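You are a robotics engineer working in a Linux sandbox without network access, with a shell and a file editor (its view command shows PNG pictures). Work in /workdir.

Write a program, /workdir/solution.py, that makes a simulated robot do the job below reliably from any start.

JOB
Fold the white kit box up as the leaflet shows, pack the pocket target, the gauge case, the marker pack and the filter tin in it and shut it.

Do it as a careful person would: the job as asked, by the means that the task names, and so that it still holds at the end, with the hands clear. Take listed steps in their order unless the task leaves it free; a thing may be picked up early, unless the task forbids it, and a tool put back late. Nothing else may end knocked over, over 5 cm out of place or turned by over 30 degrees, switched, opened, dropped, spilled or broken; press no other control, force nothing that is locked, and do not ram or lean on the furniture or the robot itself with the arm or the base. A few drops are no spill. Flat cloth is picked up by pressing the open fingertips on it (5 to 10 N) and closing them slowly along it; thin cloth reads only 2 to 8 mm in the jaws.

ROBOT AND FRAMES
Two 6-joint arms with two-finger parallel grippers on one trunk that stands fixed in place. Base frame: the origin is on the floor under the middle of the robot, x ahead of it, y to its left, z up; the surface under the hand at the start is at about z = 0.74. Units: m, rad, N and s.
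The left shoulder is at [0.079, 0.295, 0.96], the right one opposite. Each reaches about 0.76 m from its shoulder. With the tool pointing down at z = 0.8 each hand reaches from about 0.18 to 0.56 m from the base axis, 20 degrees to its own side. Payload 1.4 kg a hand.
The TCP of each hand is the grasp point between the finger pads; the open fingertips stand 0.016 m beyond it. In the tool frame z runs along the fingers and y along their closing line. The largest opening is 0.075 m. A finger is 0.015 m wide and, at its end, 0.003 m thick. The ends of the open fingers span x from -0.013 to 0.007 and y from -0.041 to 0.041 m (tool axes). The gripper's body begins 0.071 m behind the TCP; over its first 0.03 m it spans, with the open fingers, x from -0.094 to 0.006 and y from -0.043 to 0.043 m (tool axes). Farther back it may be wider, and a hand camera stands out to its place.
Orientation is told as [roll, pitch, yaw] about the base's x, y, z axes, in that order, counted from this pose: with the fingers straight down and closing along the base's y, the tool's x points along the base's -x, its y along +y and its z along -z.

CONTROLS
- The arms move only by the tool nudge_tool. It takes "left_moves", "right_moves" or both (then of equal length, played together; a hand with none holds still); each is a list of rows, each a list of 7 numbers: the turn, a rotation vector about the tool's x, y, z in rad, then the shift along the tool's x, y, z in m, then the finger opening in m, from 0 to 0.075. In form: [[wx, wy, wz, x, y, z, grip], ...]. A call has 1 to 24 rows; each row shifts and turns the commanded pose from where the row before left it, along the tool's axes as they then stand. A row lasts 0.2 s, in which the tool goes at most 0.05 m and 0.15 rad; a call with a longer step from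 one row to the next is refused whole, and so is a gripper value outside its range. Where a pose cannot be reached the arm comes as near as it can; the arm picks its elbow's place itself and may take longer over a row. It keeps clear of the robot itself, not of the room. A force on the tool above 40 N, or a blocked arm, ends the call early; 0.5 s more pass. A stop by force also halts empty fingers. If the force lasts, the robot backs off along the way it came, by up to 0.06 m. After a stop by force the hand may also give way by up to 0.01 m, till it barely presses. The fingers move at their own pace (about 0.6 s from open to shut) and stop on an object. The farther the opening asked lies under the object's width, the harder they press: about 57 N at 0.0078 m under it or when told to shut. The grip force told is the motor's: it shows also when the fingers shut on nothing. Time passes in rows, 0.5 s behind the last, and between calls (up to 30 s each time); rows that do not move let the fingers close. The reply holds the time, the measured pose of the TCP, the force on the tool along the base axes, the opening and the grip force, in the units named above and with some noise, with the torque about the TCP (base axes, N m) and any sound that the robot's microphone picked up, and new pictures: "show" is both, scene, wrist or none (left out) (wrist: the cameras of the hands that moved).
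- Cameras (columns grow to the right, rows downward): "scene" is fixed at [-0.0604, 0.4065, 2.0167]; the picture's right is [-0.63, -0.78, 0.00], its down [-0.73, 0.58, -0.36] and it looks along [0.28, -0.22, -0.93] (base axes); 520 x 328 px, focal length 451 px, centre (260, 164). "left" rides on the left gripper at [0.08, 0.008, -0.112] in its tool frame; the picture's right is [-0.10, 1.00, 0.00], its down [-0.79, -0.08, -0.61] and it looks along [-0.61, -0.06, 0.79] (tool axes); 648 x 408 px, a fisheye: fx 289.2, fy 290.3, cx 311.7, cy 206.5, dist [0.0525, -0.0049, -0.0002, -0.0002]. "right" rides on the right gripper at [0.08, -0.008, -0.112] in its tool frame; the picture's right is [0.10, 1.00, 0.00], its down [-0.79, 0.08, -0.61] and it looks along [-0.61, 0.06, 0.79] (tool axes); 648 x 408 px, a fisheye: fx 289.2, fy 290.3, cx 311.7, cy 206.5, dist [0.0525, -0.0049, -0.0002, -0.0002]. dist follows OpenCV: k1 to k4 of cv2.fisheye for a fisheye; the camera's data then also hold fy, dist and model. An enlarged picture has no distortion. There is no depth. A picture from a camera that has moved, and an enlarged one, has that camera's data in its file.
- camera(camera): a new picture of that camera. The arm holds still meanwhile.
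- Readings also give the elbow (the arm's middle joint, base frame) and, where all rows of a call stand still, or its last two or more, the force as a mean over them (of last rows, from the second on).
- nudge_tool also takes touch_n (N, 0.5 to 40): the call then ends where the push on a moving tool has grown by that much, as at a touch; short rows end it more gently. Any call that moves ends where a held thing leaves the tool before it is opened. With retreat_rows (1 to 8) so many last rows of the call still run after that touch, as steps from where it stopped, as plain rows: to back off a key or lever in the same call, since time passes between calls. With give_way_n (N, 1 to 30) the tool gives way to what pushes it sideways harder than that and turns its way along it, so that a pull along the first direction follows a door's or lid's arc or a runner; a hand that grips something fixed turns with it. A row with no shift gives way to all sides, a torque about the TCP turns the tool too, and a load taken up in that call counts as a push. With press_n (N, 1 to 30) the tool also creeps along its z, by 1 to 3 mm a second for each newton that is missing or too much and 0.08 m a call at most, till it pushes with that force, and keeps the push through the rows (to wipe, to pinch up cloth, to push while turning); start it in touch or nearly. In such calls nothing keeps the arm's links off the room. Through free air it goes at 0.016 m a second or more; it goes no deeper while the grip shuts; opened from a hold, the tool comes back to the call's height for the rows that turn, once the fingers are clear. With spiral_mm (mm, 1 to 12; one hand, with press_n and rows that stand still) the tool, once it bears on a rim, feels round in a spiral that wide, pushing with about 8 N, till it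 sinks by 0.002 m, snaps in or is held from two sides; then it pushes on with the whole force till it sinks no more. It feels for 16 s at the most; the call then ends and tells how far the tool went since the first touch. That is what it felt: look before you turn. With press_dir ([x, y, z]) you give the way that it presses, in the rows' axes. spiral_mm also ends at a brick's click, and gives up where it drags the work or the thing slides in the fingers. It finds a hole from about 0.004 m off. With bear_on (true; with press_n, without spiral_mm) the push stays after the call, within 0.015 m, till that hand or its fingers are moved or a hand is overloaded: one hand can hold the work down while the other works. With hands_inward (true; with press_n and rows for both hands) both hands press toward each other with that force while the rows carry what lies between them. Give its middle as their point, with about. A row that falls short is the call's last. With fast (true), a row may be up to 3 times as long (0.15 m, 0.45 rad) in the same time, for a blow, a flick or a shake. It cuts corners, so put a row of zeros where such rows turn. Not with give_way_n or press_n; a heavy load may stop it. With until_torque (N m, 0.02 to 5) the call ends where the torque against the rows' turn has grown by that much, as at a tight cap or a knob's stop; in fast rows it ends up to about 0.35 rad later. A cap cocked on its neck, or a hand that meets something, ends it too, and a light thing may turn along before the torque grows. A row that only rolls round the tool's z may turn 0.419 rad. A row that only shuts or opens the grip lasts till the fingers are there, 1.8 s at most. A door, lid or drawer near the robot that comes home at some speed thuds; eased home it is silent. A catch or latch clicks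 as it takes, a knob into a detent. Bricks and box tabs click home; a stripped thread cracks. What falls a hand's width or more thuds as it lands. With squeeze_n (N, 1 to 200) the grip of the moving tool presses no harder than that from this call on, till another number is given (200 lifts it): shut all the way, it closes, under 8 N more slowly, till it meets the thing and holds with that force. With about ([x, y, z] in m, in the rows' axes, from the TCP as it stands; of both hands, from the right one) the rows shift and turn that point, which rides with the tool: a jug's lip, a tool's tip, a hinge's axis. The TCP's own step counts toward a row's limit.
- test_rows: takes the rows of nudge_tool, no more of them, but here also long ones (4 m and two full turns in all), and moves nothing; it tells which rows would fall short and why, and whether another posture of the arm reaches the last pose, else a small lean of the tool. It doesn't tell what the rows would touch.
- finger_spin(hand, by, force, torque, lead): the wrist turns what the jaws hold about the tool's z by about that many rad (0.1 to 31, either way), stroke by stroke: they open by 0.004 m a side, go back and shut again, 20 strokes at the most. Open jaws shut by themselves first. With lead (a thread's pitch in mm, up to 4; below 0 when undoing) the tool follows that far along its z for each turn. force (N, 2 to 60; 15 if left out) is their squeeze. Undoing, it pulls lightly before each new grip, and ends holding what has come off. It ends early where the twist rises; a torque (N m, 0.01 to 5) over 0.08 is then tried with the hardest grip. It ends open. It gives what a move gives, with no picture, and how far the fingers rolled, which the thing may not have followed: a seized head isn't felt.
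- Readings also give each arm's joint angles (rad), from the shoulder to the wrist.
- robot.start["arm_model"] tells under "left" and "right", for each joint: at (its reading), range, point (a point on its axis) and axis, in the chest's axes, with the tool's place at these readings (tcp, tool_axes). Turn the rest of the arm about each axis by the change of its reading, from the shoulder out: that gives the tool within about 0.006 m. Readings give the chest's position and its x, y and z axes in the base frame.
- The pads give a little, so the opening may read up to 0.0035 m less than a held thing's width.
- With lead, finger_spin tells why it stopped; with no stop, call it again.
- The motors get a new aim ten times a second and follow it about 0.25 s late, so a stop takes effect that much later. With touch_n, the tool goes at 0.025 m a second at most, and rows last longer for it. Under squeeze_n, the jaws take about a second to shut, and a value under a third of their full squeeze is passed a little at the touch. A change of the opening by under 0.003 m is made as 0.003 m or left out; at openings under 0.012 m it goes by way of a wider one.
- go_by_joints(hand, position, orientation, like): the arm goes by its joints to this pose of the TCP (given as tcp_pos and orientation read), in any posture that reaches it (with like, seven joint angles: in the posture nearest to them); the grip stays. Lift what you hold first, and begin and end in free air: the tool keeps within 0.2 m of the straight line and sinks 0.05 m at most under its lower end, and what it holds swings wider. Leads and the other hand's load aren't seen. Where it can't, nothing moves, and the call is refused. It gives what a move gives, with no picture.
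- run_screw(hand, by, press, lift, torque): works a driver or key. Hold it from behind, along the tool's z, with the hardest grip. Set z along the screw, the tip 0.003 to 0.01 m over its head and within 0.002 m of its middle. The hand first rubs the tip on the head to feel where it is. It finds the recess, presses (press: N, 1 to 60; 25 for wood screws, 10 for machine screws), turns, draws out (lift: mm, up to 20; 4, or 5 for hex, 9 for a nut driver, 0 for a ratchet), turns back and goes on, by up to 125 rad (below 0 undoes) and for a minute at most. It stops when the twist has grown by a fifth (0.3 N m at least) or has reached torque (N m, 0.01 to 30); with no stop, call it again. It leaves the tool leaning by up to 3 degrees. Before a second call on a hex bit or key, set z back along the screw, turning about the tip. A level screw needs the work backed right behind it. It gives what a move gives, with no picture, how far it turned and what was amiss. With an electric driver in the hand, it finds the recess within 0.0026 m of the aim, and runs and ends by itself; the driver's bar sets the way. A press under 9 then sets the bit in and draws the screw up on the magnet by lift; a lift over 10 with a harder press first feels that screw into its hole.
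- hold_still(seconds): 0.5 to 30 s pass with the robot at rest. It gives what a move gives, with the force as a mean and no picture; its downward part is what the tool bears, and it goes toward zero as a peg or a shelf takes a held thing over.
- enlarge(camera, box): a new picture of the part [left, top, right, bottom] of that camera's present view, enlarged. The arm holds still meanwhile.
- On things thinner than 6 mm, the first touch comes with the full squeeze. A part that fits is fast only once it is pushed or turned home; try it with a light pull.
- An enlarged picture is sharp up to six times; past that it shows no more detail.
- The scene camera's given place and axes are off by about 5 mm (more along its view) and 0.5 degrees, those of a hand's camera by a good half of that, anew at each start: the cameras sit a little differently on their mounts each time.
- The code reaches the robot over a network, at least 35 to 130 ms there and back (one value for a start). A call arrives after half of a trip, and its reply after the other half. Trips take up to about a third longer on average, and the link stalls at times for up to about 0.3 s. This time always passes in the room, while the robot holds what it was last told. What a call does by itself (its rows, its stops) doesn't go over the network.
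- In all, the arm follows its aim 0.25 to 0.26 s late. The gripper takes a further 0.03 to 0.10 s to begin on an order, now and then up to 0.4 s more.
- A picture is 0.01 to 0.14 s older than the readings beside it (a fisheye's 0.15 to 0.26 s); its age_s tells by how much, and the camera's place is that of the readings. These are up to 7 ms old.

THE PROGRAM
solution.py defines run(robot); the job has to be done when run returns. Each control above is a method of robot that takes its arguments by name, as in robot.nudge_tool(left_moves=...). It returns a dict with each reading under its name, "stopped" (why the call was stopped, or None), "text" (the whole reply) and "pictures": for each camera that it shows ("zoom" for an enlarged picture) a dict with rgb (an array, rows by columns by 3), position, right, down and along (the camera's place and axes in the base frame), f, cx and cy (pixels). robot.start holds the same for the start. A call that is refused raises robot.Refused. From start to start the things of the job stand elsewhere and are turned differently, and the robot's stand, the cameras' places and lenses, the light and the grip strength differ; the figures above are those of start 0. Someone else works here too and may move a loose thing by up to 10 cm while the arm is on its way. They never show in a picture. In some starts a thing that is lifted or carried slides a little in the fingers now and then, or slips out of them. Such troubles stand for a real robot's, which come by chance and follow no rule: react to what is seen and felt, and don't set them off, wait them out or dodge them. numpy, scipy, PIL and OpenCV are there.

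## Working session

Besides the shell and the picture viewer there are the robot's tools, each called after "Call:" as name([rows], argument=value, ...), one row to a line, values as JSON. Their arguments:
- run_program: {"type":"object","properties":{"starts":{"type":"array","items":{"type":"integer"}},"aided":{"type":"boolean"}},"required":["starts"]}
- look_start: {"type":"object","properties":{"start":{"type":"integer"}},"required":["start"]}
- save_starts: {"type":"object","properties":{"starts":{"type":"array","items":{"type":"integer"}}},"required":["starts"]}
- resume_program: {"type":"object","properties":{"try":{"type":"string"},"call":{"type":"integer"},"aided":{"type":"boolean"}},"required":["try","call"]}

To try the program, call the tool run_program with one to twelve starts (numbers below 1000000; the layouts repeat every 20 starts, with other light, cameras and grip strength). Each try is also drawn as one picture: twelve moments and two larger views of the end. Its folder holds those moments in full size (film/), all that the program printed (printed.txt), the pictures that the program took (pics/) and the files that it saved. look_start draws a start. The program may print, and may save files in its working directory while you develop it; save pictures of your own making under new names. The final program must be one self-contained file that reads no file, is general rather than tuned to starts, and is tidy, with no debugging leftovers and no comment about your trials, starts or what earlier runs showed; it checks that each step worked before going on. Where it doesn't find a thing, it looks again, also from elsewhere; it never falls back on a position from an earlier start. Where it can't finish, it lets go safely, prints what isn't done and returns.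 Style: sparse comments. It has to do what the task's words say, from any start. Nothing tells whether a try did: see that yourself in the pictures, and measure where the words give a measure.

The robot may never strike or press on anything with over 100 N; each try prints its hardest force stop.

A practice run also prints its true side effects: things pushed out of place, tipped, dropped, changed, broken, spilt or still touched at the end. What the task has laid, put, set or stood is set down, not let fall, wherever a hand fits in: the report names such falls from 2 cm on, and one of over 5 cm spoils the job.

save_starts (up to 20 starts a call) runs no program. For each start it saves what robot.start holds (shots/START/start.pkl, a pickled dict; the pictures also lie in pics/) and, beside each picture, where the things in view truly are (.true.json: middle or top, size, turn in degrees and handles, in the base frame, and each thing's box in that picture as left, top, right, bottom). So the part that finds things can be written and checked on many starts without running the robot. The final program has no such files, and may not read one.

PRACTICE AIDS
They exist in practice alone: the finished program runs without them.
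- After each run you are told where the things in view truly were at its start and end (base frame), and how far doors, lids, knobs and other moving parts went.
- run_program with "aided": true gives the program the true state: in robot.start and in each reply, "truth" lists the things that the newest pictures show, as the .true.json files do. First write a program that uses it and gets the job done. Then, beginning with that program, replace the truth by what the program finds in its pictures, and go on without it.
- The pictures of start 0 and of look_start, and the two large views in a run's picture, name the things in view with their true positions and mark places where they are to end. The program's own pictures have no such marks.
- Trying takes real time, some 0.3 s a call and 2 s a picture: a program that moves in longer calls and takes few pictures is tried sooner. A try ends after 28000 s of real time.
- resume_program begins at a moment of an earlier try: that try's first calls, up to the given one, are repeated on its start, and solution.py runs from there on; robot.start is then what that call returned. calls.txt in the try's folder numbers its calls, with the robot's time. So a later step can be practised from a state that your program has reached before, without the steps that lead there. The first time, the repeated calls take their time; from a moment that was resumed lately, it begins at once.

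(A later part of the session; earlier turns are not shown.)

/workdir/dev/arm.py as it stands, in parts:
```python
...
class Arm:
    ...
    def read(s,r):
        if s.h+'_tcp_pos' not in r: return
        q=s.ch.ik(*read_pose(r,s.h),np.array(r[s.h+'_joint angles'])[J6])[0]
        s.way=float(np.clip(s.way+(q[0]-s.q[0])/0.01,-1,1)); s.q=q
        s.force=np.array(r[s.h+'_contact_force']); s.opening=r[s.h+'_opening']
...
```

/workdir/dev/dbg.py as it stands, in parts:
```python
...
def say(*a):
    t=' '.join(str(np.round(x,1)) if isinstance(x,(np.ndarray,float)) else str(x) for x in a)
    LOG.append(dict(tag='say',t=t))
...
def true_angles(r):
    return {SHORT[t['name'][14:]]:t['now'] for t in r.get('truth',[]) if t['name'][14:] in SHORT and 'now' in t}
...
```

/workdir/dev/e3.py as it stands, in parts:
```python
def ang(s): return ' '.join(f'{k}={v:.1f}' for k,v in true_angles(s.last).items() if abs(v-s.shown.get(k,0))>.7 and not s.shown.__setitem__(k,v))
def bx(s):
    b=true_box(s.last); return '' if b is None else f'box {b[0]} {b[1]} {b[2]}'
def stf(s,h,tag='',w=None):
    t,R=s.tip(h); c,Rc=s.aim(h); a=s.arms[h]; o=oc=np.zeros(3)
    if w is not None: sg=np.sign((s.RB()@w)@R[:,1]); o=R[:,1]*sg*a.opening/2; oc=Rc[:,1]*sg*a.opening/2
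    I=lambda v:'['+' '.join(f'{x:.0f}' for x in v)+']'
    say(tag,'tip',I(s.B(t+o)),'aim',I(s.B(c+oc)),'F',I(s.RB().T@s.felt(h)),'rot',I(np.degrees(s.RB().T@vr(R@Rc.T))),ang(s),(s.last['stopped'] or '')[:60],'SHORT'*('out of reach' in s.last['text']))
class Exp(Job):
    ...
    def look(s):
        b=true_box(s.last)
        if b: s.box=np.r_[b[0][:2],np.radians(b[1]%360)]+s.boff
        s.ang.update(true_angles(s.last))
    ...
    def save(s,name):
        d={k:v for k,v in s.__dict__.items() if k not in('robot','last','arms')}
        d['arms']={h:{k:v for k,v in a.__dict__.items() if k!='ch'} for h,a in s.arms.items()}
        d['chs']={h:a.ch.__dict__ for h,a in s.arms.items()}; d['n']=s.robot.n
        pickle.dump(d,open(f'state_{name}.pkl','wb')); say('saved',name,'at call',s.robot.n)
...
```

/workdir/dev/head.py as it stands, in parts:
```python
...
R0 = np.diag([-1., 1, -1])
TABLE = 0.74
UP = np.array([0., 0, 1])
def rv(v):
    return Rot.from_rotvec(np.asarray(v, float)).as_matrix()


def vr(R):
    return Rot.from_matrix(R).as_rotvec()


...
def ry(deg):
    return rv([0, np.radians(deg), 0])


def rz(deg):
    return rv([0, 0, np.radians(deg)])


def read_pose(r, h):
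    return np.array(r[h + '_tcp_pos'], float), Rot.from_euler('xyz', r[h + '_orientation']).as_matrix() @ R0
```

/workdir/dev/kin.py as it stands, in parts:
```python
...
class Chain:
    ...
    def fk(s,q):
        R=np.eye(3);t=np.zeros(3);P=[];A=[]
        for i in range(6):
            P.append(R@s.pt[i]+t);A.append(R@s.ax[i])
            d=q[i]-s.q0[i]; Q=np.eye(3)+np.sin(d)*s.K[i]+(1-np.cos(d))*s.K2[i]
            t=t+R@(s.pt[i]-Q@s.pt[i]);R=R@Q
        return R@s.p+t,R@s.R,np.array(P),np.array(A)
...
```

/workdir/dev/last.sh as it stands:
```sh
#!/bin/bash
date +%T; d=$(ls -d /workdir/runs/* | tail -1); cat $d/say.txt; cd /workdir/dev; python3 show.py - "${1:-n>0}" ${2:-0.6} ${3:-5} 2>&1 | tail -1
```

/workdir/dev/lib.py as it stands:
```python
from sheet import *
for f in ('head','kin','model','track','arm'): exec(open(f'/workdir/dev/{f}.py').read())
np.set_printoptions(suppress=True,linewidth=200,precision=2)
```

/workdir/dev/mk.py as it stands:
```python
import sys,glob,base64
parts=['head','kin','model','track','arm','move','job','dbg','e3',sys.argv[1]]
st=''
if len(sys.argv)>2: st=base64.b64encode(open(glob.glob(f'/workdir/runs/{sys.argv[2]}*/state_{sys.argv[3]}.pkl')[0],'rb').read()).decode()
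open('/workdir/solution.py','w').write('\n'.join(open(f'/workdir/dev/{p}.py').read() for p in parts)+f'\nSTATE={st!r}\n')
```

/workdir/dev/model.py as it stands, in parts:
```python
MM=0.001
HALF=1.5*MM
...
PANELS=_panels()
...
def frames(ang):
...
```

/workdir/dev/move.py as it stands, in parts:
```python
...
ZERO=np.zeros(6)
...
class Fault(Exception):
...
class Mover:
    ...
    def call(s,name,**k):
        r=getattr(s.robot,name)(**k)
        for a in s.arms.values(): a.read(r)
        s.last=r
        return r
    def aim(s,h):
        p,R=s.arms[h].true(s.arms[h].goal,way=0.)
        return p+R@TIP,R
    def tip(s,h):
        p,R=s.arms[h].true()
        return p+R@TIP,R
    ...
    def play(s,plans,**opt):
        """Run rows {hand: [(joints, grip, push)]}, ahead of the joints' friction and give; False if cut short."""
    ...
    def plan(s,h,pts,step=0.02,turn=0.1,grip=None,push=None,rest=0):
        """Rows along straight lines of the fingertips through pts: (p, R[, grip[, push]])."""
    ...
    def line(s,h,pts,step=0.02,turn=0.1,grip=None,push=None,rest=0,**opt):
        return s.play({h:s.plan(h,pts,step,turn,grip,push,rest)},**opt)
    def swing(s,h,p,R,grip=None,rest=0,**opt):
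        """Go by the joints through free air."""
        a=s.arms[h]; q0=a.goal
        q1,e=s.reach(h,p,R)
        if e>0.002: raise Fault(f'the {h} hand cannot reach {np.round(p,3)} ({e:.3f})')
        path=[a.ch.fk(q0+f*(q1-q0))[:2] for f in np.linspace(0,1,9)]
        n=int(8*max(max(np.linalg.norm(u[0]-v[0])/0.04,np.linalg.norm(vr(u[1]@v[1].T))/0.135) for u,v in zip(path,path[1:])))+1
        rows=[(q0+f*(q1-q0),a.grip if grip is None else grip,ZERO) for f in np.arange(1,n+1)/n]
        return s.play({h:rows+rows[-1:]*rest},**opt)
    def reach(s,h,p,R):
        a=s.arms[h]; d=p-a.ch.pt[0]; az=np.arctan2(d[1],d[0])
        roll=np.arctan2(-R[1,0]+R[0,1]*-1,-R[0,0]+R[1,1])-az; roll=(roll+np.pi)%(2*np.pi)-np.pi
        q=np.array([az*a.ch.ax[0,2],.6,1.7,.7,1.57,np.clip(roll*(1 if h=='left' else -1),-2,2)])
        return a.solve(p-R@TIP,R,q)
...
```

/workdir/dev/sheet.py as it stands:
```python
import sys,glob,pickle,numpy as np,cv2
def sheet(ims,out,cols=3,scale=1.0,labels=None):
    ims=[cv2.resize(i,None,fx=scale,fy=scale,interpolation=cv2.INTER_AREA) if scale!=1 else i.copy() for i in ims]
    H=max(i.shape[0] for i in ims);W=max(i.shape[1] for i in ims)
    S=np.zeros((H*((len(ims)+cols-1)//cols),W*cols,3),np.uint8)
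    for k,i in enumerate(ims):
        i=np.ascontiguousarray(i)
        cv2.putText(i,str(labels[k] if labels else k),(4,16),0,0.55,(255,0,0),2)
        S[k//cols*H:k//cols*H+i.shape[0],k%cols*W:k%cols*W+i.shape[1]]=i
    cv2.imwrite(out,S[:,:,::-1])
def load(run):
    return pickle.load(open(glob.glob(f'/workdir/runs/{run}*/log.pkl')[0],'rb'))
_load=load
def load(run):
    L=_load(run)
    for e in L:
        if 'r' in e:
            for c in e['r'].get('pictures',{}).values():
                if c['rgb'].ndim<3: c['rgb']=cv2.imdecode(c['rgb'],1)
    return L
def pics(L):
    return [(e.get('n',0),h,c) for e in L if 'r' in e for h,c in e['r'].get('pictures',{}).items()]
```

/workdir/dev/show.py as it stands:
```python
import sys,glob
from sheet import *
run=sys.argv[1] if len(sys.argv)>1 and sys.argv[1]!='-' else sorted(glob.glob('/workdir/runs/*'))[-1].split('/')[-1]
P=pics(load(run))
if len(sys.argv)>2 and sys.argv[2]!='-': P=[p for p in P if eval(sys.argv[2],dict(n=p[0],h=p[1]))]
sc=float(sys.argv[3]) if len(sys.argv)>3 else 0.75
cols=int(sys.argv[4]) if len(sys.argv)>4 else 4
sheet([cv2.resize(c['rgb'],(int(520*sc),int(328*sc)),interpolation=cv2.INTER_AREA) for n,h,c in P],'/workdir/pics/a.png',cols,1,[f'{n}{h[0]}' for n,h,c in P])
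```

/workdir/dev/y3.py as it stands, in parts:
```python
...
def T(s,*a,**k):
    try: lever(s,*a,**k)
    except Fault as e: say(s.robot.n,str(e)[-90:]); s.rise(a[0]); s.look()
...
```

```bash
cd /workdir/dev && cat > job.py <<'E'
def unit(v): return np.asarray(v,float)/np.linalg.norm(v)
def tool(z,cam):
    """Tool axes with the fingers along z and the camera's side toward cam."""
    z=unit(z); x=unit(cam-z*(z@cam))
    return np.array([x,np.cross(z,x),z]).T
class Crease:
    def __init__(s,o,ax,out,up): s.o,s.ax,s.out,s.up=o,ax,out,up
    def way(s,deg): return s.out*np.cos(np.radians(deg))+s.up*np.sin(np.radians(deg))
class Job(Mover):
    def RB(s): return rv([0,0,s.box[2]])
    def W(s,X,Y,Z=0.): return np.r_[s.box[:2],TABLE]+s.RB()@np.array([X,Y,Z])*MM
    def B(s,p): return s.RB().T@(p-np.r_[s.box[:2],TABLE])/MM
    def D(s,X,Y,Z=0.): return s.RB()@np.array([X,Y,Z],float)
    def crease(s,name,at):
        """The crease of a panel, seen from the point on it beside the flat blank's point `at`."""
        par,pt,ax,_=PANELS[name]; R,t=frames(s.ang)[par]; ax=np.r_[ax,0.]; pt=np.r_[pt,0.]
        o=pt+ax*((np.r_[at,0.]-pt)@ax); Rb=s.RB()
        c=Crease(s.W(0,0,1.5)+Rb@(t+R@o*MM),Rb@R@ax,Rb@R@np.cross(UP,ax),Rb@R@UP); c.r=np.linalg.norm(np.r_[at,0.]-o)*MM
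        return c
    def upright(s,h,pts,spin=0.,least=0.):
        """The steepest tool, leaning toward its own arm, that reaches all these points."""
        d=np.mean(pts,0)-s.arms[h].ch.pt[0]
        for tilt in np.arange(least,56,5.):
            R=rz(np.degrees(np.arctan2(d[1],d[0])))@ry(-tilt)@rz(spin)@R0
            if all(s.reach(h,p+.03*unit(d*[1,1,0])+UP*.03,R)[1]<.001 for p in pts): return R
        raise Fault(f'the {h} hand cannot reach {np.round(pts[0],3)}')
    def rise(s,h,z=.11):
        p,R=s.tip(h)[0],s.aim(h)[1]; a=s.arms[h]
        if np.any(a.push): s.line(h,[(p,R,a.grip,UP*min(0,a.push[2])/2)])
        back=-R[:,2]/max(.5,-R[2,2])*max(0,TABLE+z-p[2])
        s.line(h,[(p+UP*.012,R),(p+back+UP*.012,R)],step=.03)
    def press(s,h,p,R,force):
        s.swing(h,p+UP*.09,R,grip=0)
        p=p+UP*.006*np.hypot(*R[:2,2])
        s.line(h,[(p+UP*.004,R),(p,R,0,-UP*3),(p,R,0,force)],step=.015)
    def park(s,h):
        s.swing(h,np.r_[.28,-.25,.92] if h=='right' else np.r_[.3,.46,.92],R0)
    def lever(s,h,name,at,cam,last,squeeze,inset=.02,press=15.,assist=5.,pitch=0.):
        """Stand one fingertip inside a crease, catch the flap's edge with the other and tip the hand over."""
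        c=s.crease(name,at); a=s.arms[h]; A=c.o-c.out*inset+UP*HALF; first=max(0.,s.ang.get(name,0.))
        def edge(deg): return c.o+c.r*c.way(deg)-HALF*c.way(deg+90)-A
        def pose(phi,d,grip,F=np.zeros(3),M=0.,dz=0.,pitch=0.):
            w=c.way(phi); mid=A+w*d/2+UP*(dz+.006*abs(np.sin(np.radians(pitch))))
            return mid,tool(-c.way(phi+90),cam)@ry(pitch),grip,np.r_[F,np.cross(A-mid,F)*np.clip((phi+2)/3,0,1)+c.ax*M]
        wide=min(.075,edge(first)@c.out+.009); e=edge(first)@c.way(88); down=-UP*press
        def lifted(deg,load):
            E=edge(deg); phi=np.degrees(np.arctan2(E@UP,E@c.out)-np.arcsin(e/np.linalg.norm(E)))
            return pose(phi,E@c.way(phi),0.,down-c.out*assist,.3*load,pitch=pitch*min(1,(deg-first)/10))
        s.swing(h,*pose(-2,wide,0,dz=.07)[:2],grip=wide)
        s.line(h,[pose(-2,wide,wide,dz=.005),pose(-2,wide,wide,-UP*3),pose(-2,wide,wide,down)],squeeze_n=squeeze)
        s.line(h,[pose(-2,edge(first)@c.way(-2),0.,down-c.out*assist)],grip=0,rest=5); o0=a.opening; f0=s.last[h+'_grasp_force']
        s.line(h,[lifted(t,min(1,(t-first)/19)) for t in np.arange(last,first+2,-7.)[::-1]],turn=.13)
        held=a.opening>edge(last)@c.way(0)*.5+.012 and s.last[h+'_grasp_force']>3
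        say('lever',name,first,last,'open',o0/MM,a.opening/MM,'grip',f0,s.last[h+'_grasp_force'],a.force,ang(s))
        p,R,_,F=lifted(max(first,last-20),0)
        s.line(h,[(p,R,0.,F*.6)] if held else [(p,R,.075,F*.3)],turn=.13)
        s.line(h,[(p,R,.075,-UP*3)],grip=.075,rest=2,squeeze_n=200)
        s.line(h,[(p-R[:,2]*.06,R)],step=.03)
        return held
    def bend(s,h,name,at,cam,first,last,spring=19):
        """Pinch a raised flap from above its edge and turn it about its crease."""
        c=s.crease(name,at); a=s.arms[h]; now=s.ang[name]
        P=lambda deg,g,F=ZERO,more=0:(c.o+c.way(deg)*(c.r+more),tool(-c.way(deg),cam),g,F)
        side=c.out*min(.018,.024*(np.cos(np.radians(now))-np.cos(np.radians(first))))
        p,R=P(first,0)[:2]
        s.swing(h,p+side+c.way(first)*.05,R,grip=.075); s.line(h,[(p+side,R)]); stf(s,h,'at')
        s.line(h,[P(first,0,-UP*2)],grip=0,rest=4); stf(s,h,'shut'); say(a.opening/MM,bx(s))
        s.line(h,[P(t,0,np.r_[-UP*2,c.ax*.3]) for t in np.linspace(first,last,5)[1:]],step=.006,turn=.08); stf(s,h,'bent'); say(bx(s))
        s.line(h,[P(last-spring,0)],turn=.08); stf(s,h,'back')
        s.line(h,[P(last-spring,.04)],grip=.04,rest=1); s.line(h,[P(last-spring,.04,more=.06)],step=.03)
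E
cat > y4.py <<'E'
def main(s):
    s.swing('right',np.r_[.3,-.3,.95],R0); s.swing('left',np.r_[.3,.5,.95],R0); s.call('camera',camera='scene')
    for name,sg in (('sideL',-1),('sideR',1)):
        for k in range(5):
            now=s.ang.get(name,0)
            if now>40: break
            try: s.lever('left',name,(sg*139,-10),s.D(0,-1),27 if now<3 else now+52,15 if now<3 else 18 if now<20 else 11)
            except Fault as e: say(s.robot.n,str(e)[-120:]); s.rise('left')
            s.look(); say(s.ang[name],bx(s))
        s.bend('left',name,(sg*(91.5+16),-10),s.D(0,-1),88,112); s.look(); say(s.ang[name],bx(s)); s.save(name)
E
python3 mk.py y4 026 cal
```

```text
(no output)
```

Call:
resume_program(try="026_start13", call=16, aided=true)

```text
start 13: the program ran to its end; ended at 170 s after 77 calls; force stops 1, the hardest at 40 N; side effects: none; picture: runs/027_start13/film.png
truly, at the start (base frame, m): white kit box middle [0.402, 0.173, 0.741], turned 176.0 degrees; pocket target middle [0.343, -0.234, 0.752], turned -90.0 degrees; white kit box inside top [0.402, 0.171, 0.743], turned 176.0 degrees; gauge case middle [0.343, -0.31, 0.754], turned -90.0 degrees; marker pack middle [0.447, -0.234, 0.753], turned -90.0 degrees; filter tin middle [0.447, -0.31, 0.753], turned -90.0 degrees; kit goods tray middle [0.395, -0.272, 0.746], turned -90.0 degrees; white kit box lid flap middle [0.377, -0.144, 0.741], turned to 0.0 degrees (shut 90.0, open 0.0); white kit box right back ear middle [0.278, 0.072, 0.741], turned to 0.0 degrees (shut 90.0, open 0.0); white kit box right lid wing middle [0.28, -0.038, 0.741], turned to 0.0 degrees (shut 90.0, open 0.0); white kit box right side middle [0.287, 0.182, 0.741], turned to 0.0 degrees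 (shut 90.0, open 0.0); white kit box back wall middle [0.393, 0.062, 0.741], turned to -0.0 degrees (shut 90.0, open 0.0); white kit box lid middle [0.385, -0.043, 0.741], turned to 0.0 degrees (shut 90.0, open 0.0); white kit box left lid wing middle [0.49, -0.054, 0.741], turned to 0.0 degrees (shut 90.0, open 0.0); white kit box right front ear middle [0.296, 0.294, 0.741], turned to -0.0 degrees (shut 90.0, open 0.0); white kit box left back ear middle [0.509, 0.054, 0.741], turned to 0.0 degrees (shut 90.0, open 0.0)
truly, at the end (base frame, m): white kit box middle [0.363, 0.166, 0.741], turned 180.0 degrees; pocket target middle [0.343, -0.234, 0.752], turned -90.0 degrees; white kit box inside top [0.363, 0.165, 0.743], turned 180.0 degrees; gauge case middle [0.343, -0.31, 0.754], turned -90.0 degrees; marker pack middle [0.447, -0.234, 0.753], turned -90.0 degrees; filter tin middle [0.447, -0.31, 0.753], turned -90.0 degrees; white kit box right side middle [0.248, 0.167, 0.742], turned to 0.0 degrees (shut 90.0, open 0.0); white kit box right front ear middle [0.248, 0.279, 0.742], turned to 0.2 degrees (shut 90.0, open 0.0); white kit box right back ear middle [0.247, 0.057, 0.742], turned to 0.2 degrees (shut 90.0, open 0.0); white kit box front wall middle [0.364, 0.277, 0.742], turned to 0.1 degrees (shut 90.0, open 0.0); white kit box back wall middle [0.363, 0.056, 0.742], turned to 0.0 degrees (shut 90.0, open 0.0); white kit box wall top middle [0.364, 0.305, 0.742], turned to -0.1 degrees (shut 90.0, open 0.0); white kit box inner wall middle [0.364, 0.331, 0.742], turned to -0.0 degrees (shut 90.0, open 0.0); white kit box left side middle [0.478, 0.166, 0.748], turned to 14.4 degrees (shut 90.0, open 0.0); kit goods tray middle [0.395, -0.272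, 0.746], turned -90.0 degrees; white kit box left front ear middle [0.479, 0.278, 0.748], turned to 0.3 degrees (shut 90.0, open 0.0)
truly, parts that move: white kit box lid flap turns from 90 (shut) to 0 (open) degrees: 0 at the start, 0 to 0 on the way, 0 at the end; white kit box right back ear turns from 90 (shut) to 0 (open) degrees: 0 at the start, 0 to 0.2 on the way, 0.2 at the end; white kit box right lid wing turns from 90 (shut) to 0 (open) degrees: 0 at the start, 0 to 0.1 on the way, 0.1 at the end; white kit box right side turns from 90 (shut) to 0 (open) degrees: 0 at the start, 0 to 0.6 on the way, 0 at the end; white kit box back wall turns from 90 (shut) to 0 (open) degrees: -0 at the start, -0 to 2.1 on the way, 0 at the end; white kit box lid turns from 90 (shut) to 0 (open) degrees: 0 at the start, 0 to 0 on the way, 0 at the end; white kit box left lid wing turns from 90 (shut) to 0 (open) degrees: 0 at the start, 0 to 1 on the way, 1 at the end; white kit box right front ear turns from 90 (shut) to 0 (open) degrees: -0 at the start, -0 to 0.2 on the way, 0.2 at the end
```

```bash
cd /workdir/dev && ./last.sh
```

```text
01:24:14
21  on the tool passed its limit at 40 N (the readings are from after the stop); the commanded pose is now the measured one
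0.0 box [0.402, 0.173, 0.741] 176.0 0
lever sideL 0.0 27 open 69.4 38.2 grip 14.0 0.0 [ 0.9 -0.1 13.5] sideL=7.3
7.3 box [0.402, 0.173, 0.741] 176.0 0
33 topped in row 8 (left hand): the arm was blocked (hand on something outside); the commanded pose is now the measured one
21.7 box [0.39, 0.172, 0.741] 177.0 0
38 topped in row 8 (left hand): the arm was blocked (hand on something outside); the commanded pose is now the measured one
30.6 box [0.375, 0.171, 0.741] 178.0 0
43 topped in row 8 (left hand): the arm was blocked (hand on something outside); the commanded pose is now the measured one
14.2 box [0.373, 0.17, 0.741] 178.0 0
at tip [-100 -8 10] aim [-110 -10 17] F [-1 -0 2] rot [0 -2 -0] sideL=5.6 wingL=1.0  
shut tip [-88 -9 8] aim [-92 -10 17] F [0 -0 3] rot [1 -1 -0] sideL=4.2  
54.3 box [0.366, 0.167, 0.743] 179.0 1
bent tip [-77 -11 9] aim [-86 -10 16] F [-1 -0 1] rot [1 -2 0] sideL=14.1  
box [0.365, 0.167, 0.741] 179.0 0
back tip [-76 -11 8] aim [-91 -10 17] F [-1 0 3] rot [-0 -3 -0]   
14.1 box [0.365, 0.167, 0.741] 179.0 0
saved sideL at call 51
lever sideR 0.1 27 open 53.8 30.9 grip 10.6 0.1 [-3.7  2.  14.1] 
0.6 box [0.364, 0.167, 0.741] 179.0 0
lever sideR 0.6 27 open 54.1 24.2 grip 14.4 0.1 [-0.8 -0.1  7.1] 
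0.3 box [0.364, 0.167, 0.741] 180.0 0
lever sideR 0.3 27 open 49.9 32.0 grip 13.6 0.1 [-2.5  2.7  7.7] 
0.0 box [0.365, 0.167, 0.741] 180.0 0
lever sideR 0.0 27 open 53.6 36.9 grip 11.5 0.0 [-2.9  0.7 11.7] 
0.6 box [0.364, 0.167, 0.741] 180.0 0
lever sideR 0.6 27 open 54.6 30.7 grip 14.3 0.0 [-1.5 -0.1  7. ] 
0.0 box [0.363, 0.166, 0.741] 180.0 0
at tip [120 -13 20] aim [110 -10 17] F [-2 -0 -3] rot [0 -3 0]   
shut tip [106 -14 16] aim [92 -10 17] F [-2 -0 -2] rot [-0 -4 -0]   
0.0 box [0.363, 0.166, 0.741] 180.0 0
bent tip [105 -12 16] aim [86 -10 16] F [-2 0 2] rot [0 -4 -0]   
box [0.363, 0.166, 0.741] 180.0 0
back tip [102 -12 19] aim [91 -10 17] F [-2 -1 -2] rot [0 -3 0]   
0.0 box [0.363, 0.166, 0.741] 180.0 0
saved sideR at call 93
```

```bash
cd /workdir/dev && cat > t8.py <<'E'
from lib import *
import sys
L=load(sys.argv[1]); h=sys.argv[2]; prev=None
for e in L:
    if 'r' not in e: continue
    r=e['r']
    if e.get('n') in eval(sys.argv[3]):
        p,R=read_pose(prev,h); rows=e['k'].get(h+'_moves',[]); 
        print(e['n'],'F0',prev[h+'_contact_force'],'->',r[h+'_contact_force'],'dt',round(r['time_s']-prev['time_s'],1),'q',r[h+'_joint angles'],'open',r[h+'_opening'],(r['stopped'] or '')[:50])
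        print('    moved',(read_pose(r,h)[0]-p)*1e3,np.degrees(vr(read_pose(r,h)[1]@R.T)))
        c=np.zeros(3);Q=R
        for w in rows: c=c+Q@w[3:6];Q=Q@rv(w[:3])
        print('    rows',len(rows),c*1e3,np.degrees(vr(Q@R.T)))
    if h+'_tcp_pos' in r: prev=r
E
./py t8.py 027 left "(20,21,22,31,32,33,34)"; grep -c . ../runs/027*/calls.txt
```

```text
20 F0 [-2.9, -2.6, -1.4] -> [-5.6, 1.9, -0.1] dt 3.3 q [0.349, 0.969, 0.0, 1.021, 1.192, 1.532, -1.281] open 0.0749 
    moved [ 206.9 -327.5 -142. ] [ -3.09   0.14 -94.65]
    rows 13 [ 214.45 -330.4  -144.31] [ -3.38  -0.47 -94.91]
21 F0 [-5.6, 1.9, -0.1] -> [0.1, -0.6, 1.0] dt 1.7 q [0.349, 1.061, 0.0, 1.121, 1.007, 1.529, -1.283] open 0.0749 stopped in row 6 (left hand): the force on the too
    moved [ -1.5  -0.2 -66.7] [-0.1   0.29 -0.12]
    rows 8 [ -33.45    3.55 -119.95] [-0.74  6.67  0.78]
22 F0 [0.1, -0.6, 1.0] -> [-6.6, 2.4, -1.0] dt 1.6 q [0.342, 0.976, 0.0, 0.836, 1.393, 1.532, -1.293] open 0.0749 
    moved [  2.6   2.8 111.4] [ 0.33  0.78 -0.19]
    rows 5 [  3.9    4.47 112.12] [ 0.61  1.05 -0.22]
31 F0 [-2.6, 0.0, 0.0] -> [-0.6, -0.3, 18.5] dt 2.2 q [0.351, 1.077, 0.0, 1.101, 1.014, 1.525, -1.278] open 0.0746 
    moved [ -0.5  -3.1 -69.2] [-0.   -0.    0.17]
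    rows 8 [ -28.23   -1.91 -120.77] [-1.11  5.55  0.39]
32 F0 [-0.6, -0.3, 18.5] -> [7.4, -0.7, 14.1] dt 1.7 q [0.353, 1.058, 0.0, 1.136, 1.0, 1.522, -1.276] open 0.0668 
    moved [-4.6  0.3  0.9] [-0.05  0.17  0.11]
    rows 6 [-37.04   3.75  11.46] [1.26 6.79 1.58]
33 F0 [7.4, -0.7, 14.1] -> [0.3, 0.2, -0.2] dt 2.7 q [0.438, 0.639, 0.0, 2.11, -0.216, 1.752, -1.248] open 0.0447 stopped in row 8 (left hand): the arm was blocked 
    moved [-7.9  1.3 17.2] [ -3.09 -39.62   0.52]
    rows 8 [-41.07  24.55 -17.7 ] [  1.04 -30.45  -1.78]
34 F0 [0.3, 0.2, -0.2] -> [0.6, -0.4, -1.6] dt 1.6 q [0.497, 0.182, 0.0, 2.271, 0.145, 1.763, -1.194] open 0.0205 
    moved [-70.7   9.3  92.6] [ 0.48  3.29 -0.65]
    rows 5 [-69.37   9.57  99.89] [0.43 0.48 0.44]
93
```

```bash
cd /workdir/dev && python3 - <<'E'
s=open('move.py').read()
s=s.replace("""        return s.play({h:rows+rows[-1:]*rest},**opt)
""","""        s.play({h:rows+rows[-1:]*rest},**opt); s.resync(h)
    def resync(s,h):
        \"\"\"In free air, take a lasting offset of the joints for an error of the commanded pose.\"\"\"
        a=s.arms[h]; (p,R),(pg,Rg)=a.ch.fk(a.q)[:2],a.ch.fk(a.goal)[:2]
        if np.linalg.norm(p-pg)>.0045 or np.linalg.norm(vr(R@Rg.T))>.03:
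            say('resync',h,(p-pg)/MM,np.degrees(vr(R@Rg.T)))
            a.qc=a.qc+a.q-a.goal; a.goal=a.q.copy(); a.cmd=a.ch.fk(a.qc)[:2]
""")
open('move.py','w').write(s)
s=open('job.py').read()
i=s.index("    def lever("); j=s.index("    def bend(")
s=s[:i]+'''    def lever(s,h,name,at,cam,tilt,squeeze,inset,press=15.,assist=4.):
        """Stand one fingertip inside a crease, catch the flap's edge with the other and tip the hand over."""
        c=s.crease(name,at); a=s.arms[h]; A=c.o-c.out*inset+UP*HALF; first=max(0.,s.ang.get(name,0.))
        degs=np.arange(first,120); edge=np.array([c.o+c.r*c.way(t)-HALF*c.way(t+90)-A for t in degs])
        e=edge[0]@c.way(88); phis=np.degrees(np.arctan2(edge@UP,edge@c.out)-np.arcsin(e/np.linalg.norm(edge,axis=1)))
        span=np.sqrt((edge**2).sum(1)-e*e); wide=min(.075,span[0]+.009)
        def pose(phi,d,grip,F=np.zeros(3),M=0.,dz=0.):
            mid=A+c.way(phi)*d/2+UP*dz
            return mid,tool(-c.way(phi+90),cam),grip,np.r_[F,np.cross(A-mid,F)*np.clip((phi+2)/3,0,1)+c.ax*M]
        def lifted(phi,load=1.):
            F=-UP*press-c.out*assist*np.clip(1.5-phi/20,0,1)
            return pose(phi,np.interp(phi,phis,span),0.,F,.3*load*min(1,(np.interp(phi,phis,degs)-first)/19))
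        s.swing(h,*pose(-2,wide,0,dz=.07)[:2],grip=wide)
        s.play({h:s.plan(h,[pose(-2,wide,wide,dz=.004)],rest=1)},squeeze_n=squeeze)
        s.line(h,[pose(-2,wide,wide,-UP*2)]*2+[pose(-2,wide,wide,-UP*press)])
        s.line(h,[lifted(-2)],grip=0,rest=5); o0=a.opening; f0=s.last[h+'_grasp_force']
        s.line(h,[lifted(t) for t in np.linspace(-2,tilt,6)[1:]],turn=.13)
        held=a.opening>np.interp(tilt,phis,span)-.012 and s.last[h+'_grasp_force']>3
        say('lever',name,first,tilt,'open',o0/MM,span[0]/MM,a.opening/MM,np.interp(tilt,phis,span)/MM,'grip',f0,s.last[h+'_grasp_force'],a.force,ang(s))
        p,R,_,F=lifted(max(0,tilt-16),0)
        s.line(h,[(p,R,0.,F*.6)] if held else [(p,R,.075,F*.3)],turn=.13)
        s.line(h,[(p,R,.075,-UP*3)],grip=.075,rest=2,squeeze_n=200)
        s.line(h,[(p-R[:,2]*.06,R)],step=.03)
        return held
'''+s[j:]
open('job.py','w').write(s)
E
cat > y4.py <<'E'
def main(s):
    s.swing('right',np.r_[.3,-.3,.95],R0); s.swing('left',np.r_[.3,.5,.95],R0); s.call('camera',camera='scene')
    for name,sg in (('sideR',1),('sideL',-1)):
        for k in range(5):
            now=s.ang.get(name,0)
            if now>48: break
            try: s.lever('left',name,(sg*139,-10),s.D(0,-1),*((30,17,.003) if now<4 else (28,17,.02) if now<28 else (26,11,.02)))
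            except Fault as e: say(s.robot.n,str(e)[-120:]); s.rise('left')
            s.look(); say('   ',s.ang[name],bx(s))
        s.bend('left',name,(sg*(91.5+16),-10),s.D(0,-1),88,112); s.look(); say(s.ang[name],bx(s)); s.save(name)
E
python3 mk.py y4 026 cal
```

```text
(no output)
```

Call:
resume_program(try="026_start13", call=16, aided=true)

```text
start 13: the program ran to its end; ended at 124 s after 55 calls; force stops 0; side effects: none; picture: runs/028_start13/film.png
truly, at the start (base frame, m): white kit box middle [0.402, 0.173, 0.741], turned 176.0 degrees; pocket target middle [0.343, -0.234, 0.752], turned -90.0 degrees; white kit box inside top [0.402, 0.171, 0.743], turned 176.0 degrees; gauge case middle [0.343, -0.31, 0.754], turned -90.0 degrees; marker pack middle [0.447, -0.234, 0.753], turned -90.0 degrees; filter tin middle [0.447, -0.31, 0.753], turned -90.0 degrees; kit goods tray middle [0.395, -0.272, 0.746], turned -90.0 degrees; white kit box lid flap middle [0.377, -0.144, 0.741], turned to 0.0 degrees (shut 90.0, open 0.0); white kit box right back ear middle [0.278, 0.072, 0.741], turned to 0.0 degrees (shut 90.0, open 0.0); white kit box right lid wing middle [0.28, -0.038, 0.741], turned to 0.0 degrees (shut 90.0, open 0.0); white kit box right side middle [0.287, 0.182, 0.741], turned to 0.0 degrees (shut 90.0, open 0.0); white kit box back wall middle [0.393, 0.062, 0.741], turned to -0.0 degrees (shut 90.0, open 0.0); white kit box lid middle [0.385, -0.043, 0.741], turned to 0.0 degrees (shut 90.0, open 0.0); white kit box left lid wing middle [0.49, -0.054, 0.741], turned to 0.0 degrees (shut 90.0, open 0.0); white kit box right front ear middle [0.296, 0.294, 0.741], turned to -0.0 degrees (shut 90.0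, open 0.0); white kit box left back ear middle [0.509, 0.054, 0.741], turned to 0.0 degrees (shut 90.0, open 0.0)
truly, at the end (base frame, m): white kit box middle [0.442, 0.162, 0.742], turned 173.0 degrees; pocket target middle [0.343, -0.234, 0.752], turned -90.0 degrees; white kit box inside top [0.441, 0.16, 0.743], turned 173.0 degrees; gauge case middle [0.343, -0.31, 0.754], turned -90.0 degrees; marker pack middle [0.447, -0.234, 0.753], turned -90.0 degrees; filter tin middle [0.447, -0.31, 0.753], turned -90.0 degrees; white kit box right side middle [0.336, 0.175, 0.761], turned to 52.9 degrees (shut 90.0, open 0.0); white kit box right front ear middle [0.35, 0.286, 0.761], turned to -0.0 degrees (shut 90.0, open 0.0); white kit box right back ear middle [0.323, 0.066, 0.761], turned to 0.0 degrees (shut 90.0, open 0.0); white kit box front wall middle [0.455, 0.272, 0.742], turned to 0.5 degrees (shut 90.0, open 0.0); white kit box wall top middle [0.459, 0.299, 0.742], turned to 0.0 degrees (shut 90.0, open 0.0); kit goods tray middle [0.395, -0.272, 0.746], turned -90.0 degrees; white kit box inner wall middle [0.462, 0.326, 0.742], turned to 0.0 degrees (shut 90.0, open 0.0); white kit box back wall middle [0.428, 0.052, 0.741], turned to -0.0 degrees (shut 90.0, open 0.0); white kit box left side middle [0.556, 0.148, 0.742], turned to 0.1 degrees (shut 90.0, open 0.0); white kit box lid flap middle [0.402, -0.153, 0.742], turned to 0.0 degrees (shut 90.0, open 0.0)
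truly, parts that move: white kit box lid flap turns from 90 (shut) to 0 (open) degrees: 0 at the start, 0 to 0 on the way, 0 at the end; white kit box right back ear turns from 90 (shut) to 0 (open) degrees: 0 at the start, 0 to 0 on the way, 0 at the end; white kit box right lid wing turns from 90 (shut) to 0 (open) degrees: 0 at the start, 0 to 0.1 on the way, 0.1 at the end; white kit box right side turns from 90 (shut) to 0 (open) degrees: 0 at the start, 0 to 106.6 on the way, 52.9 at the end; white kit box back wall turns from 90 (shut) to 0 (open) degrees: -0 at the start, -0 to 0.1 on the way, -0 at the end; white kit box lid turns from 90 (shut) to 0 (open) degrees: 0 at the start, 0 to 0 on the way, 0 at the end; white kit box left lid wing turns from 90 (shut) to 0 (open) degrees: 0 at the start, 0 to 0 on the way, 0 at the end; white kit box right front ear turns from 90 (shut) to 0 (open) degrees: -0 at the start, -0 to -0 on the way, -0 at the end
```

```bash
cd /workdir/dev && ./last.sh
```

```text
01:27:18
lever sideR 0.0 30 open 47.8 50.6 35.6 49.3 grip 14.6 0.1 [-1.3  0.  13.9] sideR=3.6
    4.4 box [0.403, 0.172, 0.741] 175.0 0
lever sideR 4.4 28 open 66.6 67.4 56.7 62.5 grip 13.4 0.0 [-1.9  1.8 15.2] sideR=17.3
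    16.6 box [0.405, 0.171, 0.741] 175.0 0
lever sideR 16.6 28 open 63.7 65.5 50.7 58.2 grip 13.4 1.0 [-2.7 -0.1 11.5] sideR=52.9
    25.8 box [0.412, 0.169, 0.741] 175.0 0
lever sideR 25.8 28 open 58.5 62.8 39.5 53.2 grip 10.8 14.3 [-3.5 -0.4 14.2] sideR=59.9
    29.7 box [0.418, 0.167, 0.741] 174.0 0
lever sideR 29.7 26 open 56.7 61.2 43.9 51.5 grip 9.6 2.8 [-2.8  1.  16.2] sideR=68.4
    32.6 box [0.423, 0.165, 0.741] 174.0 0
at tip [109 -12 18] aim [110 -10 17] F [0 0 1] rot [-0 0 0] sideR=32.6  
shut tip [78 -11 35] aim [92 -10 17] F [-1 -0 -13] rot [-1 3 -0] sideR=84.2  
2.1 box [0.441, 0.162, 0.741] 173.0 0
bent tip [65 -11 34] aim [86 -10 16] F [5 -0 -12] rot [-1 4 -1] sideR=106.6  
box [0.441, 0.162, 0.741] 173.0 0
back tip [75 -12 36] aim [91 -10 17] F [0 0 -10] rot [-1 4 -0] sideR=88.8  
52.9 box [0.442, 0.162, 0.742] 173.0 0
saved sideR at call 66
66 the left hand cannot reach [0.561 0.155 0.812] (0.111)
    0.1 box [0.442, 0.162, 0.742] 173.0 0
67 the left hand cannot reach [0.561 0.155 0.812] (0.111)
    0.1 box [0.442, 0.162, 0.742] 173.0 0
68 the left hand cannot reach [0.561 0.155 0.812] (0.111)
    0.1 box [0.442, 0.162, 0.742] 173.0 0
69 the left hand cannot reach [0.561 0.155 0.812] (0.111)
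    0.1 box [0.442, 0.162, 0.742] 173.0 0
70 the left hand cannot reach [0.561 0.155 0.812] (0.111)
    0.1 box [0.442, 0.162, 0.742] 173.0 0
^^^^^^^^^^^^^^^^^^^^^^^^^^^^^^^^^^^^
  File "solution.py", line 434, in bend
    s.swing(h,p+side+c.way(first)*.05,R,grip=.075); s.line(h,[(p+side,R)]); stf(s,h,'at')
    ~~~~~~~^^^^^^^^^^^^^^^^^^^^^^^^^^^^^^^^^^^^^^^
  File "solution.py", line 345, in swing
    if e>0.002: raise Fault(f'the {h} hand cannot reach {np.round(p,3)} ({e:.3f})')
                ^^^^^^^^^^^^^^^^^^^^^^^^^^^^^^^^^^^^^^^^^^^^^^^^^^^^^^^^^^^^^^^^^^^
<run_path>.Fault: the left hand cannot reach [0.554 0.156 0.807] (0.049)
```

```bash
cd /workdir/dev && cat > y5.py <<'E'
def main(s):
    h='left'; name='sideR'; cam=s.D(0,-1); a=s.arms[h]
    s.call('hold_still',seconds=20); say('after 20 s',true_angles(s.last)[name])
    for last,hold in ((100,25),(125,0),(140,0),(155,0)):
        s.look(); c=s.crease(name,(91.5+14,-10)); now=s.ang[name]
        P=lambda deg,g,F=ZERO,more=0:(c.o+c.way(deg)*(c.r+more),tool(-c.way(deg),cam),g,F)
        f=min(now+15,88)
        s.swing(h,*P(f,0,more=.05)[:2],grip=.075); s.line(h,[P(f,.075)])
        s.line(h,[P(f,0,-UP*2)],grip=0,rest=4)
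        try:
            for t in np.linspace(f,last,4)[1:]:
                s.line(h,[P(t,0,np.r_[-UP*2,c.ax*.3])],step=.006,turn=.08); stf(s,h,'bent')
        except Fault as e: say(e)
        if hold: s.call('hold_still',seconds=hold); stf(s,h,'held')
        s.line(h,[P(u,0) for u in np.linspace(t,80,4)],turn=.08); stf(s,h,'back')
        s.line(h,[P(80,.075)],grip=.075,rest=2); stf(s,h,'open'); s.line(h,[P(80,.075,more=.06)],step=.03); stf(s,h,'off'); say(bx(s))
E
python3 mk.py y5 028 sideR
```

```text
(no output)
```

Call:
resume_program(try="028_start13", call=66, aided=true)

```text
start 13: the program ran to its end; ended at 198 s after 25 calls; force stops 0; side effects: kit box right side is still touched; picture: runs/029_start13/film.png
truly, at the start (base frame, m): white kit box middle [0.402, 0.173, 0.741], turned 176.0 degrees; pocket target middle [0.343, -0.234, 0.752], turned -90.0 degrees; white kit box inside top [0.402, 0.171, 0.743], turned 176.0 degrees; gauge case middle [0.343, -0.31, 0.754], turned -90.0 degrees; marker pack middle [0.447, -0.234, 0.753], turned -90.0 degrees; filter tin middle [0.447, -0.31, 0.753], turned -90.0 degrees; kit goods tray middle [0.395, -0.272, 0.746], turned -90.0 degrees; white kit box lid flap middle [0.377, -0.144, 0.741], turned to 0.0 degrees (shut 90.0, open 0.0); white kit box right back ear middle [0.278, 0.072, 0.741], turned to 0.0 degrees (shut 90.0, open 0.0); white kit box right lid wing middle [0.28, -0.038, 0.741], turned to 0.0 degrees (shut 90.0, open 0.0); white kit box right side middle [0.287, 0.182, 0.741], turned to 0.0 degrees (shut 90.0, open 0.0); white kit box back wall middle [0.393, 0.062, 0.741], turned to -0.0 degrees (shut 90.0, open 0.0); white kit box lid middle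 [0.385, -0.043, 0.741], turned to 0.0 degrees (shut 90.0, open 0.0); white kit box left lid wing middle [0.49, -0.054, 0.741], turned to 0.0 degrees (shut 90.0, open 0.0); white kit box right front ear middle [0.296, 0.294, 0.741], turned to -0.0 degrees (shut 90.0, open 0.0); white kit box left back ear middle [0.509, 0.054, 0.741], turned to 0.0 degrees (shut 90.0, open 0.0)
truly, at the end (base frame, m): white kit box middle [0.451, 0.159, 0.741], turned 172.0 degrees; pocket target middle [0.343, -0.234, 0.752], turned -90.0 degrees; white kit box inside top [0.45, 0.157, 0.743], turned 172.0 degrees; gauge case middle [0.343, -0.31, 0.754], turned -90.0 degrees; marker pack middle [0.447, -0.234, 0.753], turned -90.0 degrees; filter tin middle [0.447, -0.31, 0.753], turned -90.0 degrees; white kit box right side middle [0.371, 0.17, 0.763], turned to 118.7 degrees (shut 90.0, open 0.0); white kit box right front ear middle [0.387, 0.281, 0.763], turned to -0.0 degrees (shut 90.0, open 0.0); white kit box right back ear middle [0.356, 0.06, 0.762], turned to 0.0 degrees (shut 90.0, open 0.0); white kit box front wall middle [0.466, 0.269, 0.742], turned to 0.2 degrees (shut 90.0, open 0.0); white kit box back wall middle [0.436, 0.049, 0.741], turned to 0.0 degrees (shut 90.0, open 0.0); white kit box wall top middle [0.469, 0.296, 0.742], turned to 0.0 degrees (shut 90.0, open 0.0); white kit box inner wall middle [0.473, 0.322, 0.742], turned to 0.0 degrees (shut 90.0, open 0.0); white kit box left side middle [0.565, 0.143, 0.742], turned to 0.2 degrees (shut 90.0, open 0.0); white kit box left front ear middle [0.58, 0.255, 0.742], turned to 0.2 degrees (shut 90.0, open 0.0); white kit box left back ear middle [0.55, 0.034, 0.742], turned to 0.2 degrees (shut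 90.0, open 0.0)
truly, parts that move: white kit box lid flap turns from 90 (shut) to 0 (open) degrees: 0 at the start, 0 to 0 on the way, 0 at the end; white kit box right back ear turns from 90 (shut) to 0 (open) degrees: 0 at the start, 0 to 0 on the way, 0 at the end; white kit box right lid wing turns from 90 (shut) to 0 (open) degrees: 0 at the start, 0 to 0.2 on the way, 0.2 at the end; white kit box right side turns from 90 (shut) to 0 (open) degrees: 0 at the start, 0 to 122.9 on the way, 118.7 at the end; white kit box back wall turns from 90 (shut) to 0 (open) degrees: -0 at the start, -0.3 to 0.1 on the way, 0 at the end; white kit box lid turns from 90 (shut) to 0 (open) degrees: 0 at the start, 0 to 0 on the way, 0 at the end; white kit box left lid wing turns from 90 (shut) to 0 (open) degrees: 0 at the start, 0 to 0 on the way, 0 at the end; white kit box right front ear turns from 90 (shut) to 0 (open) degrees: -0 at the start, -0 to -0 on the way, -0 at the end
```

```bash
cd /workdir/dev && ./last.sh
```

```text
01:30:12
after 20 s 52.9
bent tip [98 -11 13] aim [94 -10 15] F [1 0 -0] rot [-0 -1 -0] sideR=78.4  
bent tip [96 -11 14] aim [92 -10 15] F [1 0 -0] rot [-0 -1 -0] sideR=89.1  
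bent tip [93 -11 14] aim [89 -10 15] F [1 0 -0] rot [-0 -1 -0] sideR=99.9  
held tip [93 -11 14] aim [89 -10 15] F [1 0 -1] rot [-0 -1 -0]   
back tip [93 -11 15] aim [94 -10 15] F [0 0 1] rot [-0 -0 0] sideR=79.6  
open tip [94 -11 16] aim [94 -10 15] F [0 0 1] rot [0 0 0] sideR=55.9  
off tip [106 -11 71] aim [104 -10 74] F [1 0 2] rot [-0 -0 0]   
box [0.444, 0.161, 0.742] 172.0 0
bent tip [89 -9 16] aim [92 -10 15] F [1 0 -2] rot [0 0 -0] sideR=87.9  
bent tip [84 -9 16] aim [87 -10 15] F [1 0 -1] rot [1 1 -0] sideR=105.5  
bent tip [79 -8 15] aim [83 -10 13] F [1 -0 -0] rot [1 1 0] sideR=122.9  
back tip [90 -10 16] aim [94 -10 15] F [0 -0 -0] rot [0 1 -0] sideR=78.8  
open tip [92 -10 16] aim [94 -10 15] F [1 -0 1] rot [0 1 -0] sideR=63.9  
off tip [105 -13 73] aim [104 -10 74] F [1 1 2] rot [-0 -0 0]   
box [0.449, 0.16, 0.741] 172.0 0
bent tip [89 -10 15] aim [89 -10 15] F [1 0 -0] rot [1 0 -0] sideR=98.5  
bent tip [84 -9 14] aim [85 -10 14] F [1 0 -0] rot [1 0 0] sideR=118.7  
the left hand cannot reach [0.371 0.18  0.75 ] (0.173)
^^^^^^^^^^^^^^^^^^^^^^^^^^^^^^^^
  File "solution.py", line 340, in line
    return s.play({h:s.plan(h,pts,step,turn,grip,push,rest)},**opt)
                     ~~~~~~^^^^^^^^^^^^^^^^^^^^^^^^^^^^^^^^
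  File "solution.py", line 336, in plan
    if e>0.002: raise Fault(f'the {h} hand cannot reach {np.round(pts[-1][0],3)} ({e:.3f})')
                ^^^^^^^^^^^^^^^^^^^^^^^^^^^^^^^^^^^^^^^^^^^^^^^^^^^^^^^^^^^^^^^^^^^^^^^^^^^^
<run_path>.Fault: the left hand cannot reach [0.358 0.182 0.755] (0.173)

ValueError: max() iterable argument is empty
```

```bash
cd /workdir/dev && cat > y5.py <<'E'
def main(s):
    h='left'; name='sideR'; cam=s.D(0,-1); a=s.arms[h]
    s.look(); c=s.crease(name,(91.5+14,-10))
    P=lambda deg,g,F=ZERO,more=0:(c.o+c.way(deg)*(c.r+more),tool(-c.way(deg),cam),g,F)
    s.swing(h,*P(70,0,more=.05)[:2],grip=.075); s.line(h,[P(70,.075)])
    s.line(h,[P(70,0,-UP*2)],grip=0,rest=4)
    s.line(h,[P(t,0,np.r_[-UP*2,c.ax*.3]) for t in (80,90,105)],step=.006,turn=.08); stf(s,h,'bent')
    for k in range(5): s.call('hold_still',seconds=30)
    s.line(h,[P(u,0) for u in (95,80,70)],turn=.08)
    s.line(h,[P(70,.075)],grip=.075,rest=2); s.line(h,[P(70,.075,more=.06)],step=.03); stf(s,h,'off')
    s.call('hold_still',seconds=30); stf(s,h,'later')
    for k in range(2):
        s.look(); c=s.crease(name,(139,-10)); A=c.o-c.out*.036+UP*HALF; phi=27
        def pose(A,phi,d,F=np.zeros(3),dz=0.):
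            mid=A+c.way(phi)*d/2
            return mid+UP*dz,tool(-c.way(phi+90),cam),d,np.r_[F,np.cross(A-mid,F)]
        p,R=pose(A,phi,.075)[:2]
        s.swing(h,p-R[:,2]*.06,R,grip=.075); s.line(h,[pose(A,phi,.075,dz=.004)],rest=1); s.line(h,[pose(A,phi,.075,-UP*2)]*2+[pose(A,phi,.075,-UP*12)]); stf(s,h,'down')
        for d in (.06,.045,.032,.022):
            s.line(h,[pose(A,phi,d,-UP*14)],step=.003,rest=1); stf(s,h,f'{d} {a.opening:.3f}')
        O=A+c.way(phi)*.022
        def outer(O,phi,d,F):
            mid=O-c.way(phi)*d/2
            return mid,tool(-c.way(phi+90),cam),d,np.r_[F,np.cross(O-mid,F)]
        s.line(h,[outer(O,10,.022,-UP*14)],turn=.08); stf(s,h,'up')
        s.line(h,[outer(O,0,.0,-UP*14)],turn=.08,step=.003); stf(s,h,'shut')
        O=c.o-c.out*.025+UP*.004
        s.line(h,[outer(O,0,.0,-UP*20)],step=.004,rest=2); stf(s,h,'flat')
        if k: s.call('hold_still',seconds=30)
        s.line(h,[outer(O,0,0,-UP*8),(c.o+c.way(140)*.035,R@R.T@tool(-UP,cam)),(c.o+c.way(120)*.065,tool(-UP,cam))],step=.008); stf(s,h,'off'); say(bx(s))
        s.line(h,[(c.o+UP*.09,tool(-UP,cam))]); stf(s,h,'off')
E
python3 mk.py y5 028 sideR
```

```text
(no output)
```

Call:
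resume_program(try="028_start13", call=66, aided=true)

```text
start 13: the program ran to its end; ended at 329 s after 23 calls; force stops 1, the hardest at 40 N; side effects: kit box right side is still touched; picture: runs/030_start13/film.png
truly, at the start (base frame, m): white kit box middle [0.402, 0.173, 0.741], turned 176.0 degrees; pocket target middle [0.343, -0.234, 0.752], turned -90.0 degrees; white kit box inside top [0.402, 0.171, 0.743], turned 176.0 degrees; gauge case middle [0.343, -0.31, 0.754], turned -90.0 degrees; marker pack middle [0.447, -0.234, 0.753], turned -90.0 degrees; filter tin middle [0.447, -0.31, 0.753], turned -90.0 degrees; kit goods tray middle [0.395, -0.272, 0.746], turned -90.0 degrees; white kit box lid flap middle [0.377, -0.144, 0.741], turned to 0.0 degrees (shut 90.0, open 0.0); white kit box right back ear middle [0.278, 0.072, 0.741], turned to 0.0 degrees (shut 90.0, open 0.0); white kit box right lid wing middle [0.28, -0.038, 0.741], turned to 0.0 degrees (shut 90.0, open 0.0); white kit box right side middle [0.287, 0.182, 0.741], turned to 0.0 degrees (shut 90.0, open 0.0); white kit box back wall middle [0.393, 0.062, 0.741], turned to -0.0 degrees (shut 90.0, open 0.0); white kit box lid middle [0.385, -0.043, 0.741], turned to 0.0 degrees (shut 90.0, open 0.0); white kit box left lid wing middle [0.49, -0.054, 0.741], turned to 0.0 degrees (shut 90.0, open 0.0); white kit box right front ear middle [0.296, 0.294, 0.741], turned to -0.0 degrees (shut 90.0, open 0.0); white kit box left back ear middle [0.509, 0.054, 0.741], turned to 0.0 degrees (shut 90.0, open 0.0)
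truly, at the end (base frame, m): white kit box middle [0.446, 0.164, 0.743], turned 172.0 degrees; pocket target middle [0.343, -0.234, 0.752], turned -90.0 degrees; white kit box inside top [0.445, 0.162, 0.744], turned 172.0 degrees; gauge case middle [0.343, -0.31, 0.754], turned -90.0 degrees; marker pack middle [0.447, -0.234, 0.753], turned -90.0 degrees; filter tin middle [0.447, -0.31, 0.753], turned -90.0 degrees; white kit box right side middle [0.356, 0.175, 0.767], turned to 93.5 degrees (shut 90.0, open 0.0); white kit box right front ear middle [0.371, 0.287, 0.769], turned to 0.0 degrees (shut 90.0, open 0.0); white kit box right back ear middle [0.342, 0.066, 0.766], turned to 0.0 degrees (shut 90.0, open 0.0); white kit box front wall middle [0.46, 0.273, 0.745], turned to 0.5 degrees (shut 90.0, open 0.0); white kit box back wall middle [0.431, 0.054, 0.742], turned to 0.8 degrees (shut 90.0, open 0.0); white kit box wall top middle [0.464, 0.301, 0.745], turned to 0.0 degrees (shut 90.0, open 0.0); white kit box inner wall middle [0.467, 0.327, 0.746], turned to -0.0 degrees (shut 90.0, open 0.0); white kit box left side middle [0.56, 0.148, 0.743], turned to 0.2 degrees (shut 90.0, open 0.0); white kit box left front ear middle [0.575, 0.26, 0.744], turned to 0.3 degrees (shut 90.0, open 0.0); white kit box right lid wing middle [0.312, -0.04, 0.742], turned to 0.1 degrees (shut 90.0, open 0.0)
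truly, parts that move: white kit box lid flap turns from 90 (shut) to 0 (open) degrees: 0 at the start, 0 to 0 on the way, 0 at the end; white kit box right back ear turns from 90 (shut) to 0 (open) degrees: 0 at the start, 0 to 0 on the way, 0 at the end; white kit box right lid wing turns from 90 (shut) to 0 (open) degrees: 0 at the start, 0 to 0.1 on the way, 0.1 at the end; white kit box right side turns from 90 (shut) to 0 (open) degrees: 0 at the start, 0 to 104.9 on the way, 93.5 at the end; white kit box back wall turns from 90 (shut) to 0 (open) degrees: -0 at the start, -0.1 to 0.8 on the way, 0.8 at the end; white kit box lid turns from 90 (shut) to 0 (open) degrees: 0 at the start, 0 to 0 on the way, 0 at the end; white kit box left lid wing turns from 90 (shut) to 0 (open) degrees: 0 at the start, 0 to 0 on the way, 0 at the end; white kit box right front ear turns from 90 (shut) to 0 (open) degrees: -0 at the start, -0 to -0 on the way, 0 at the end
```

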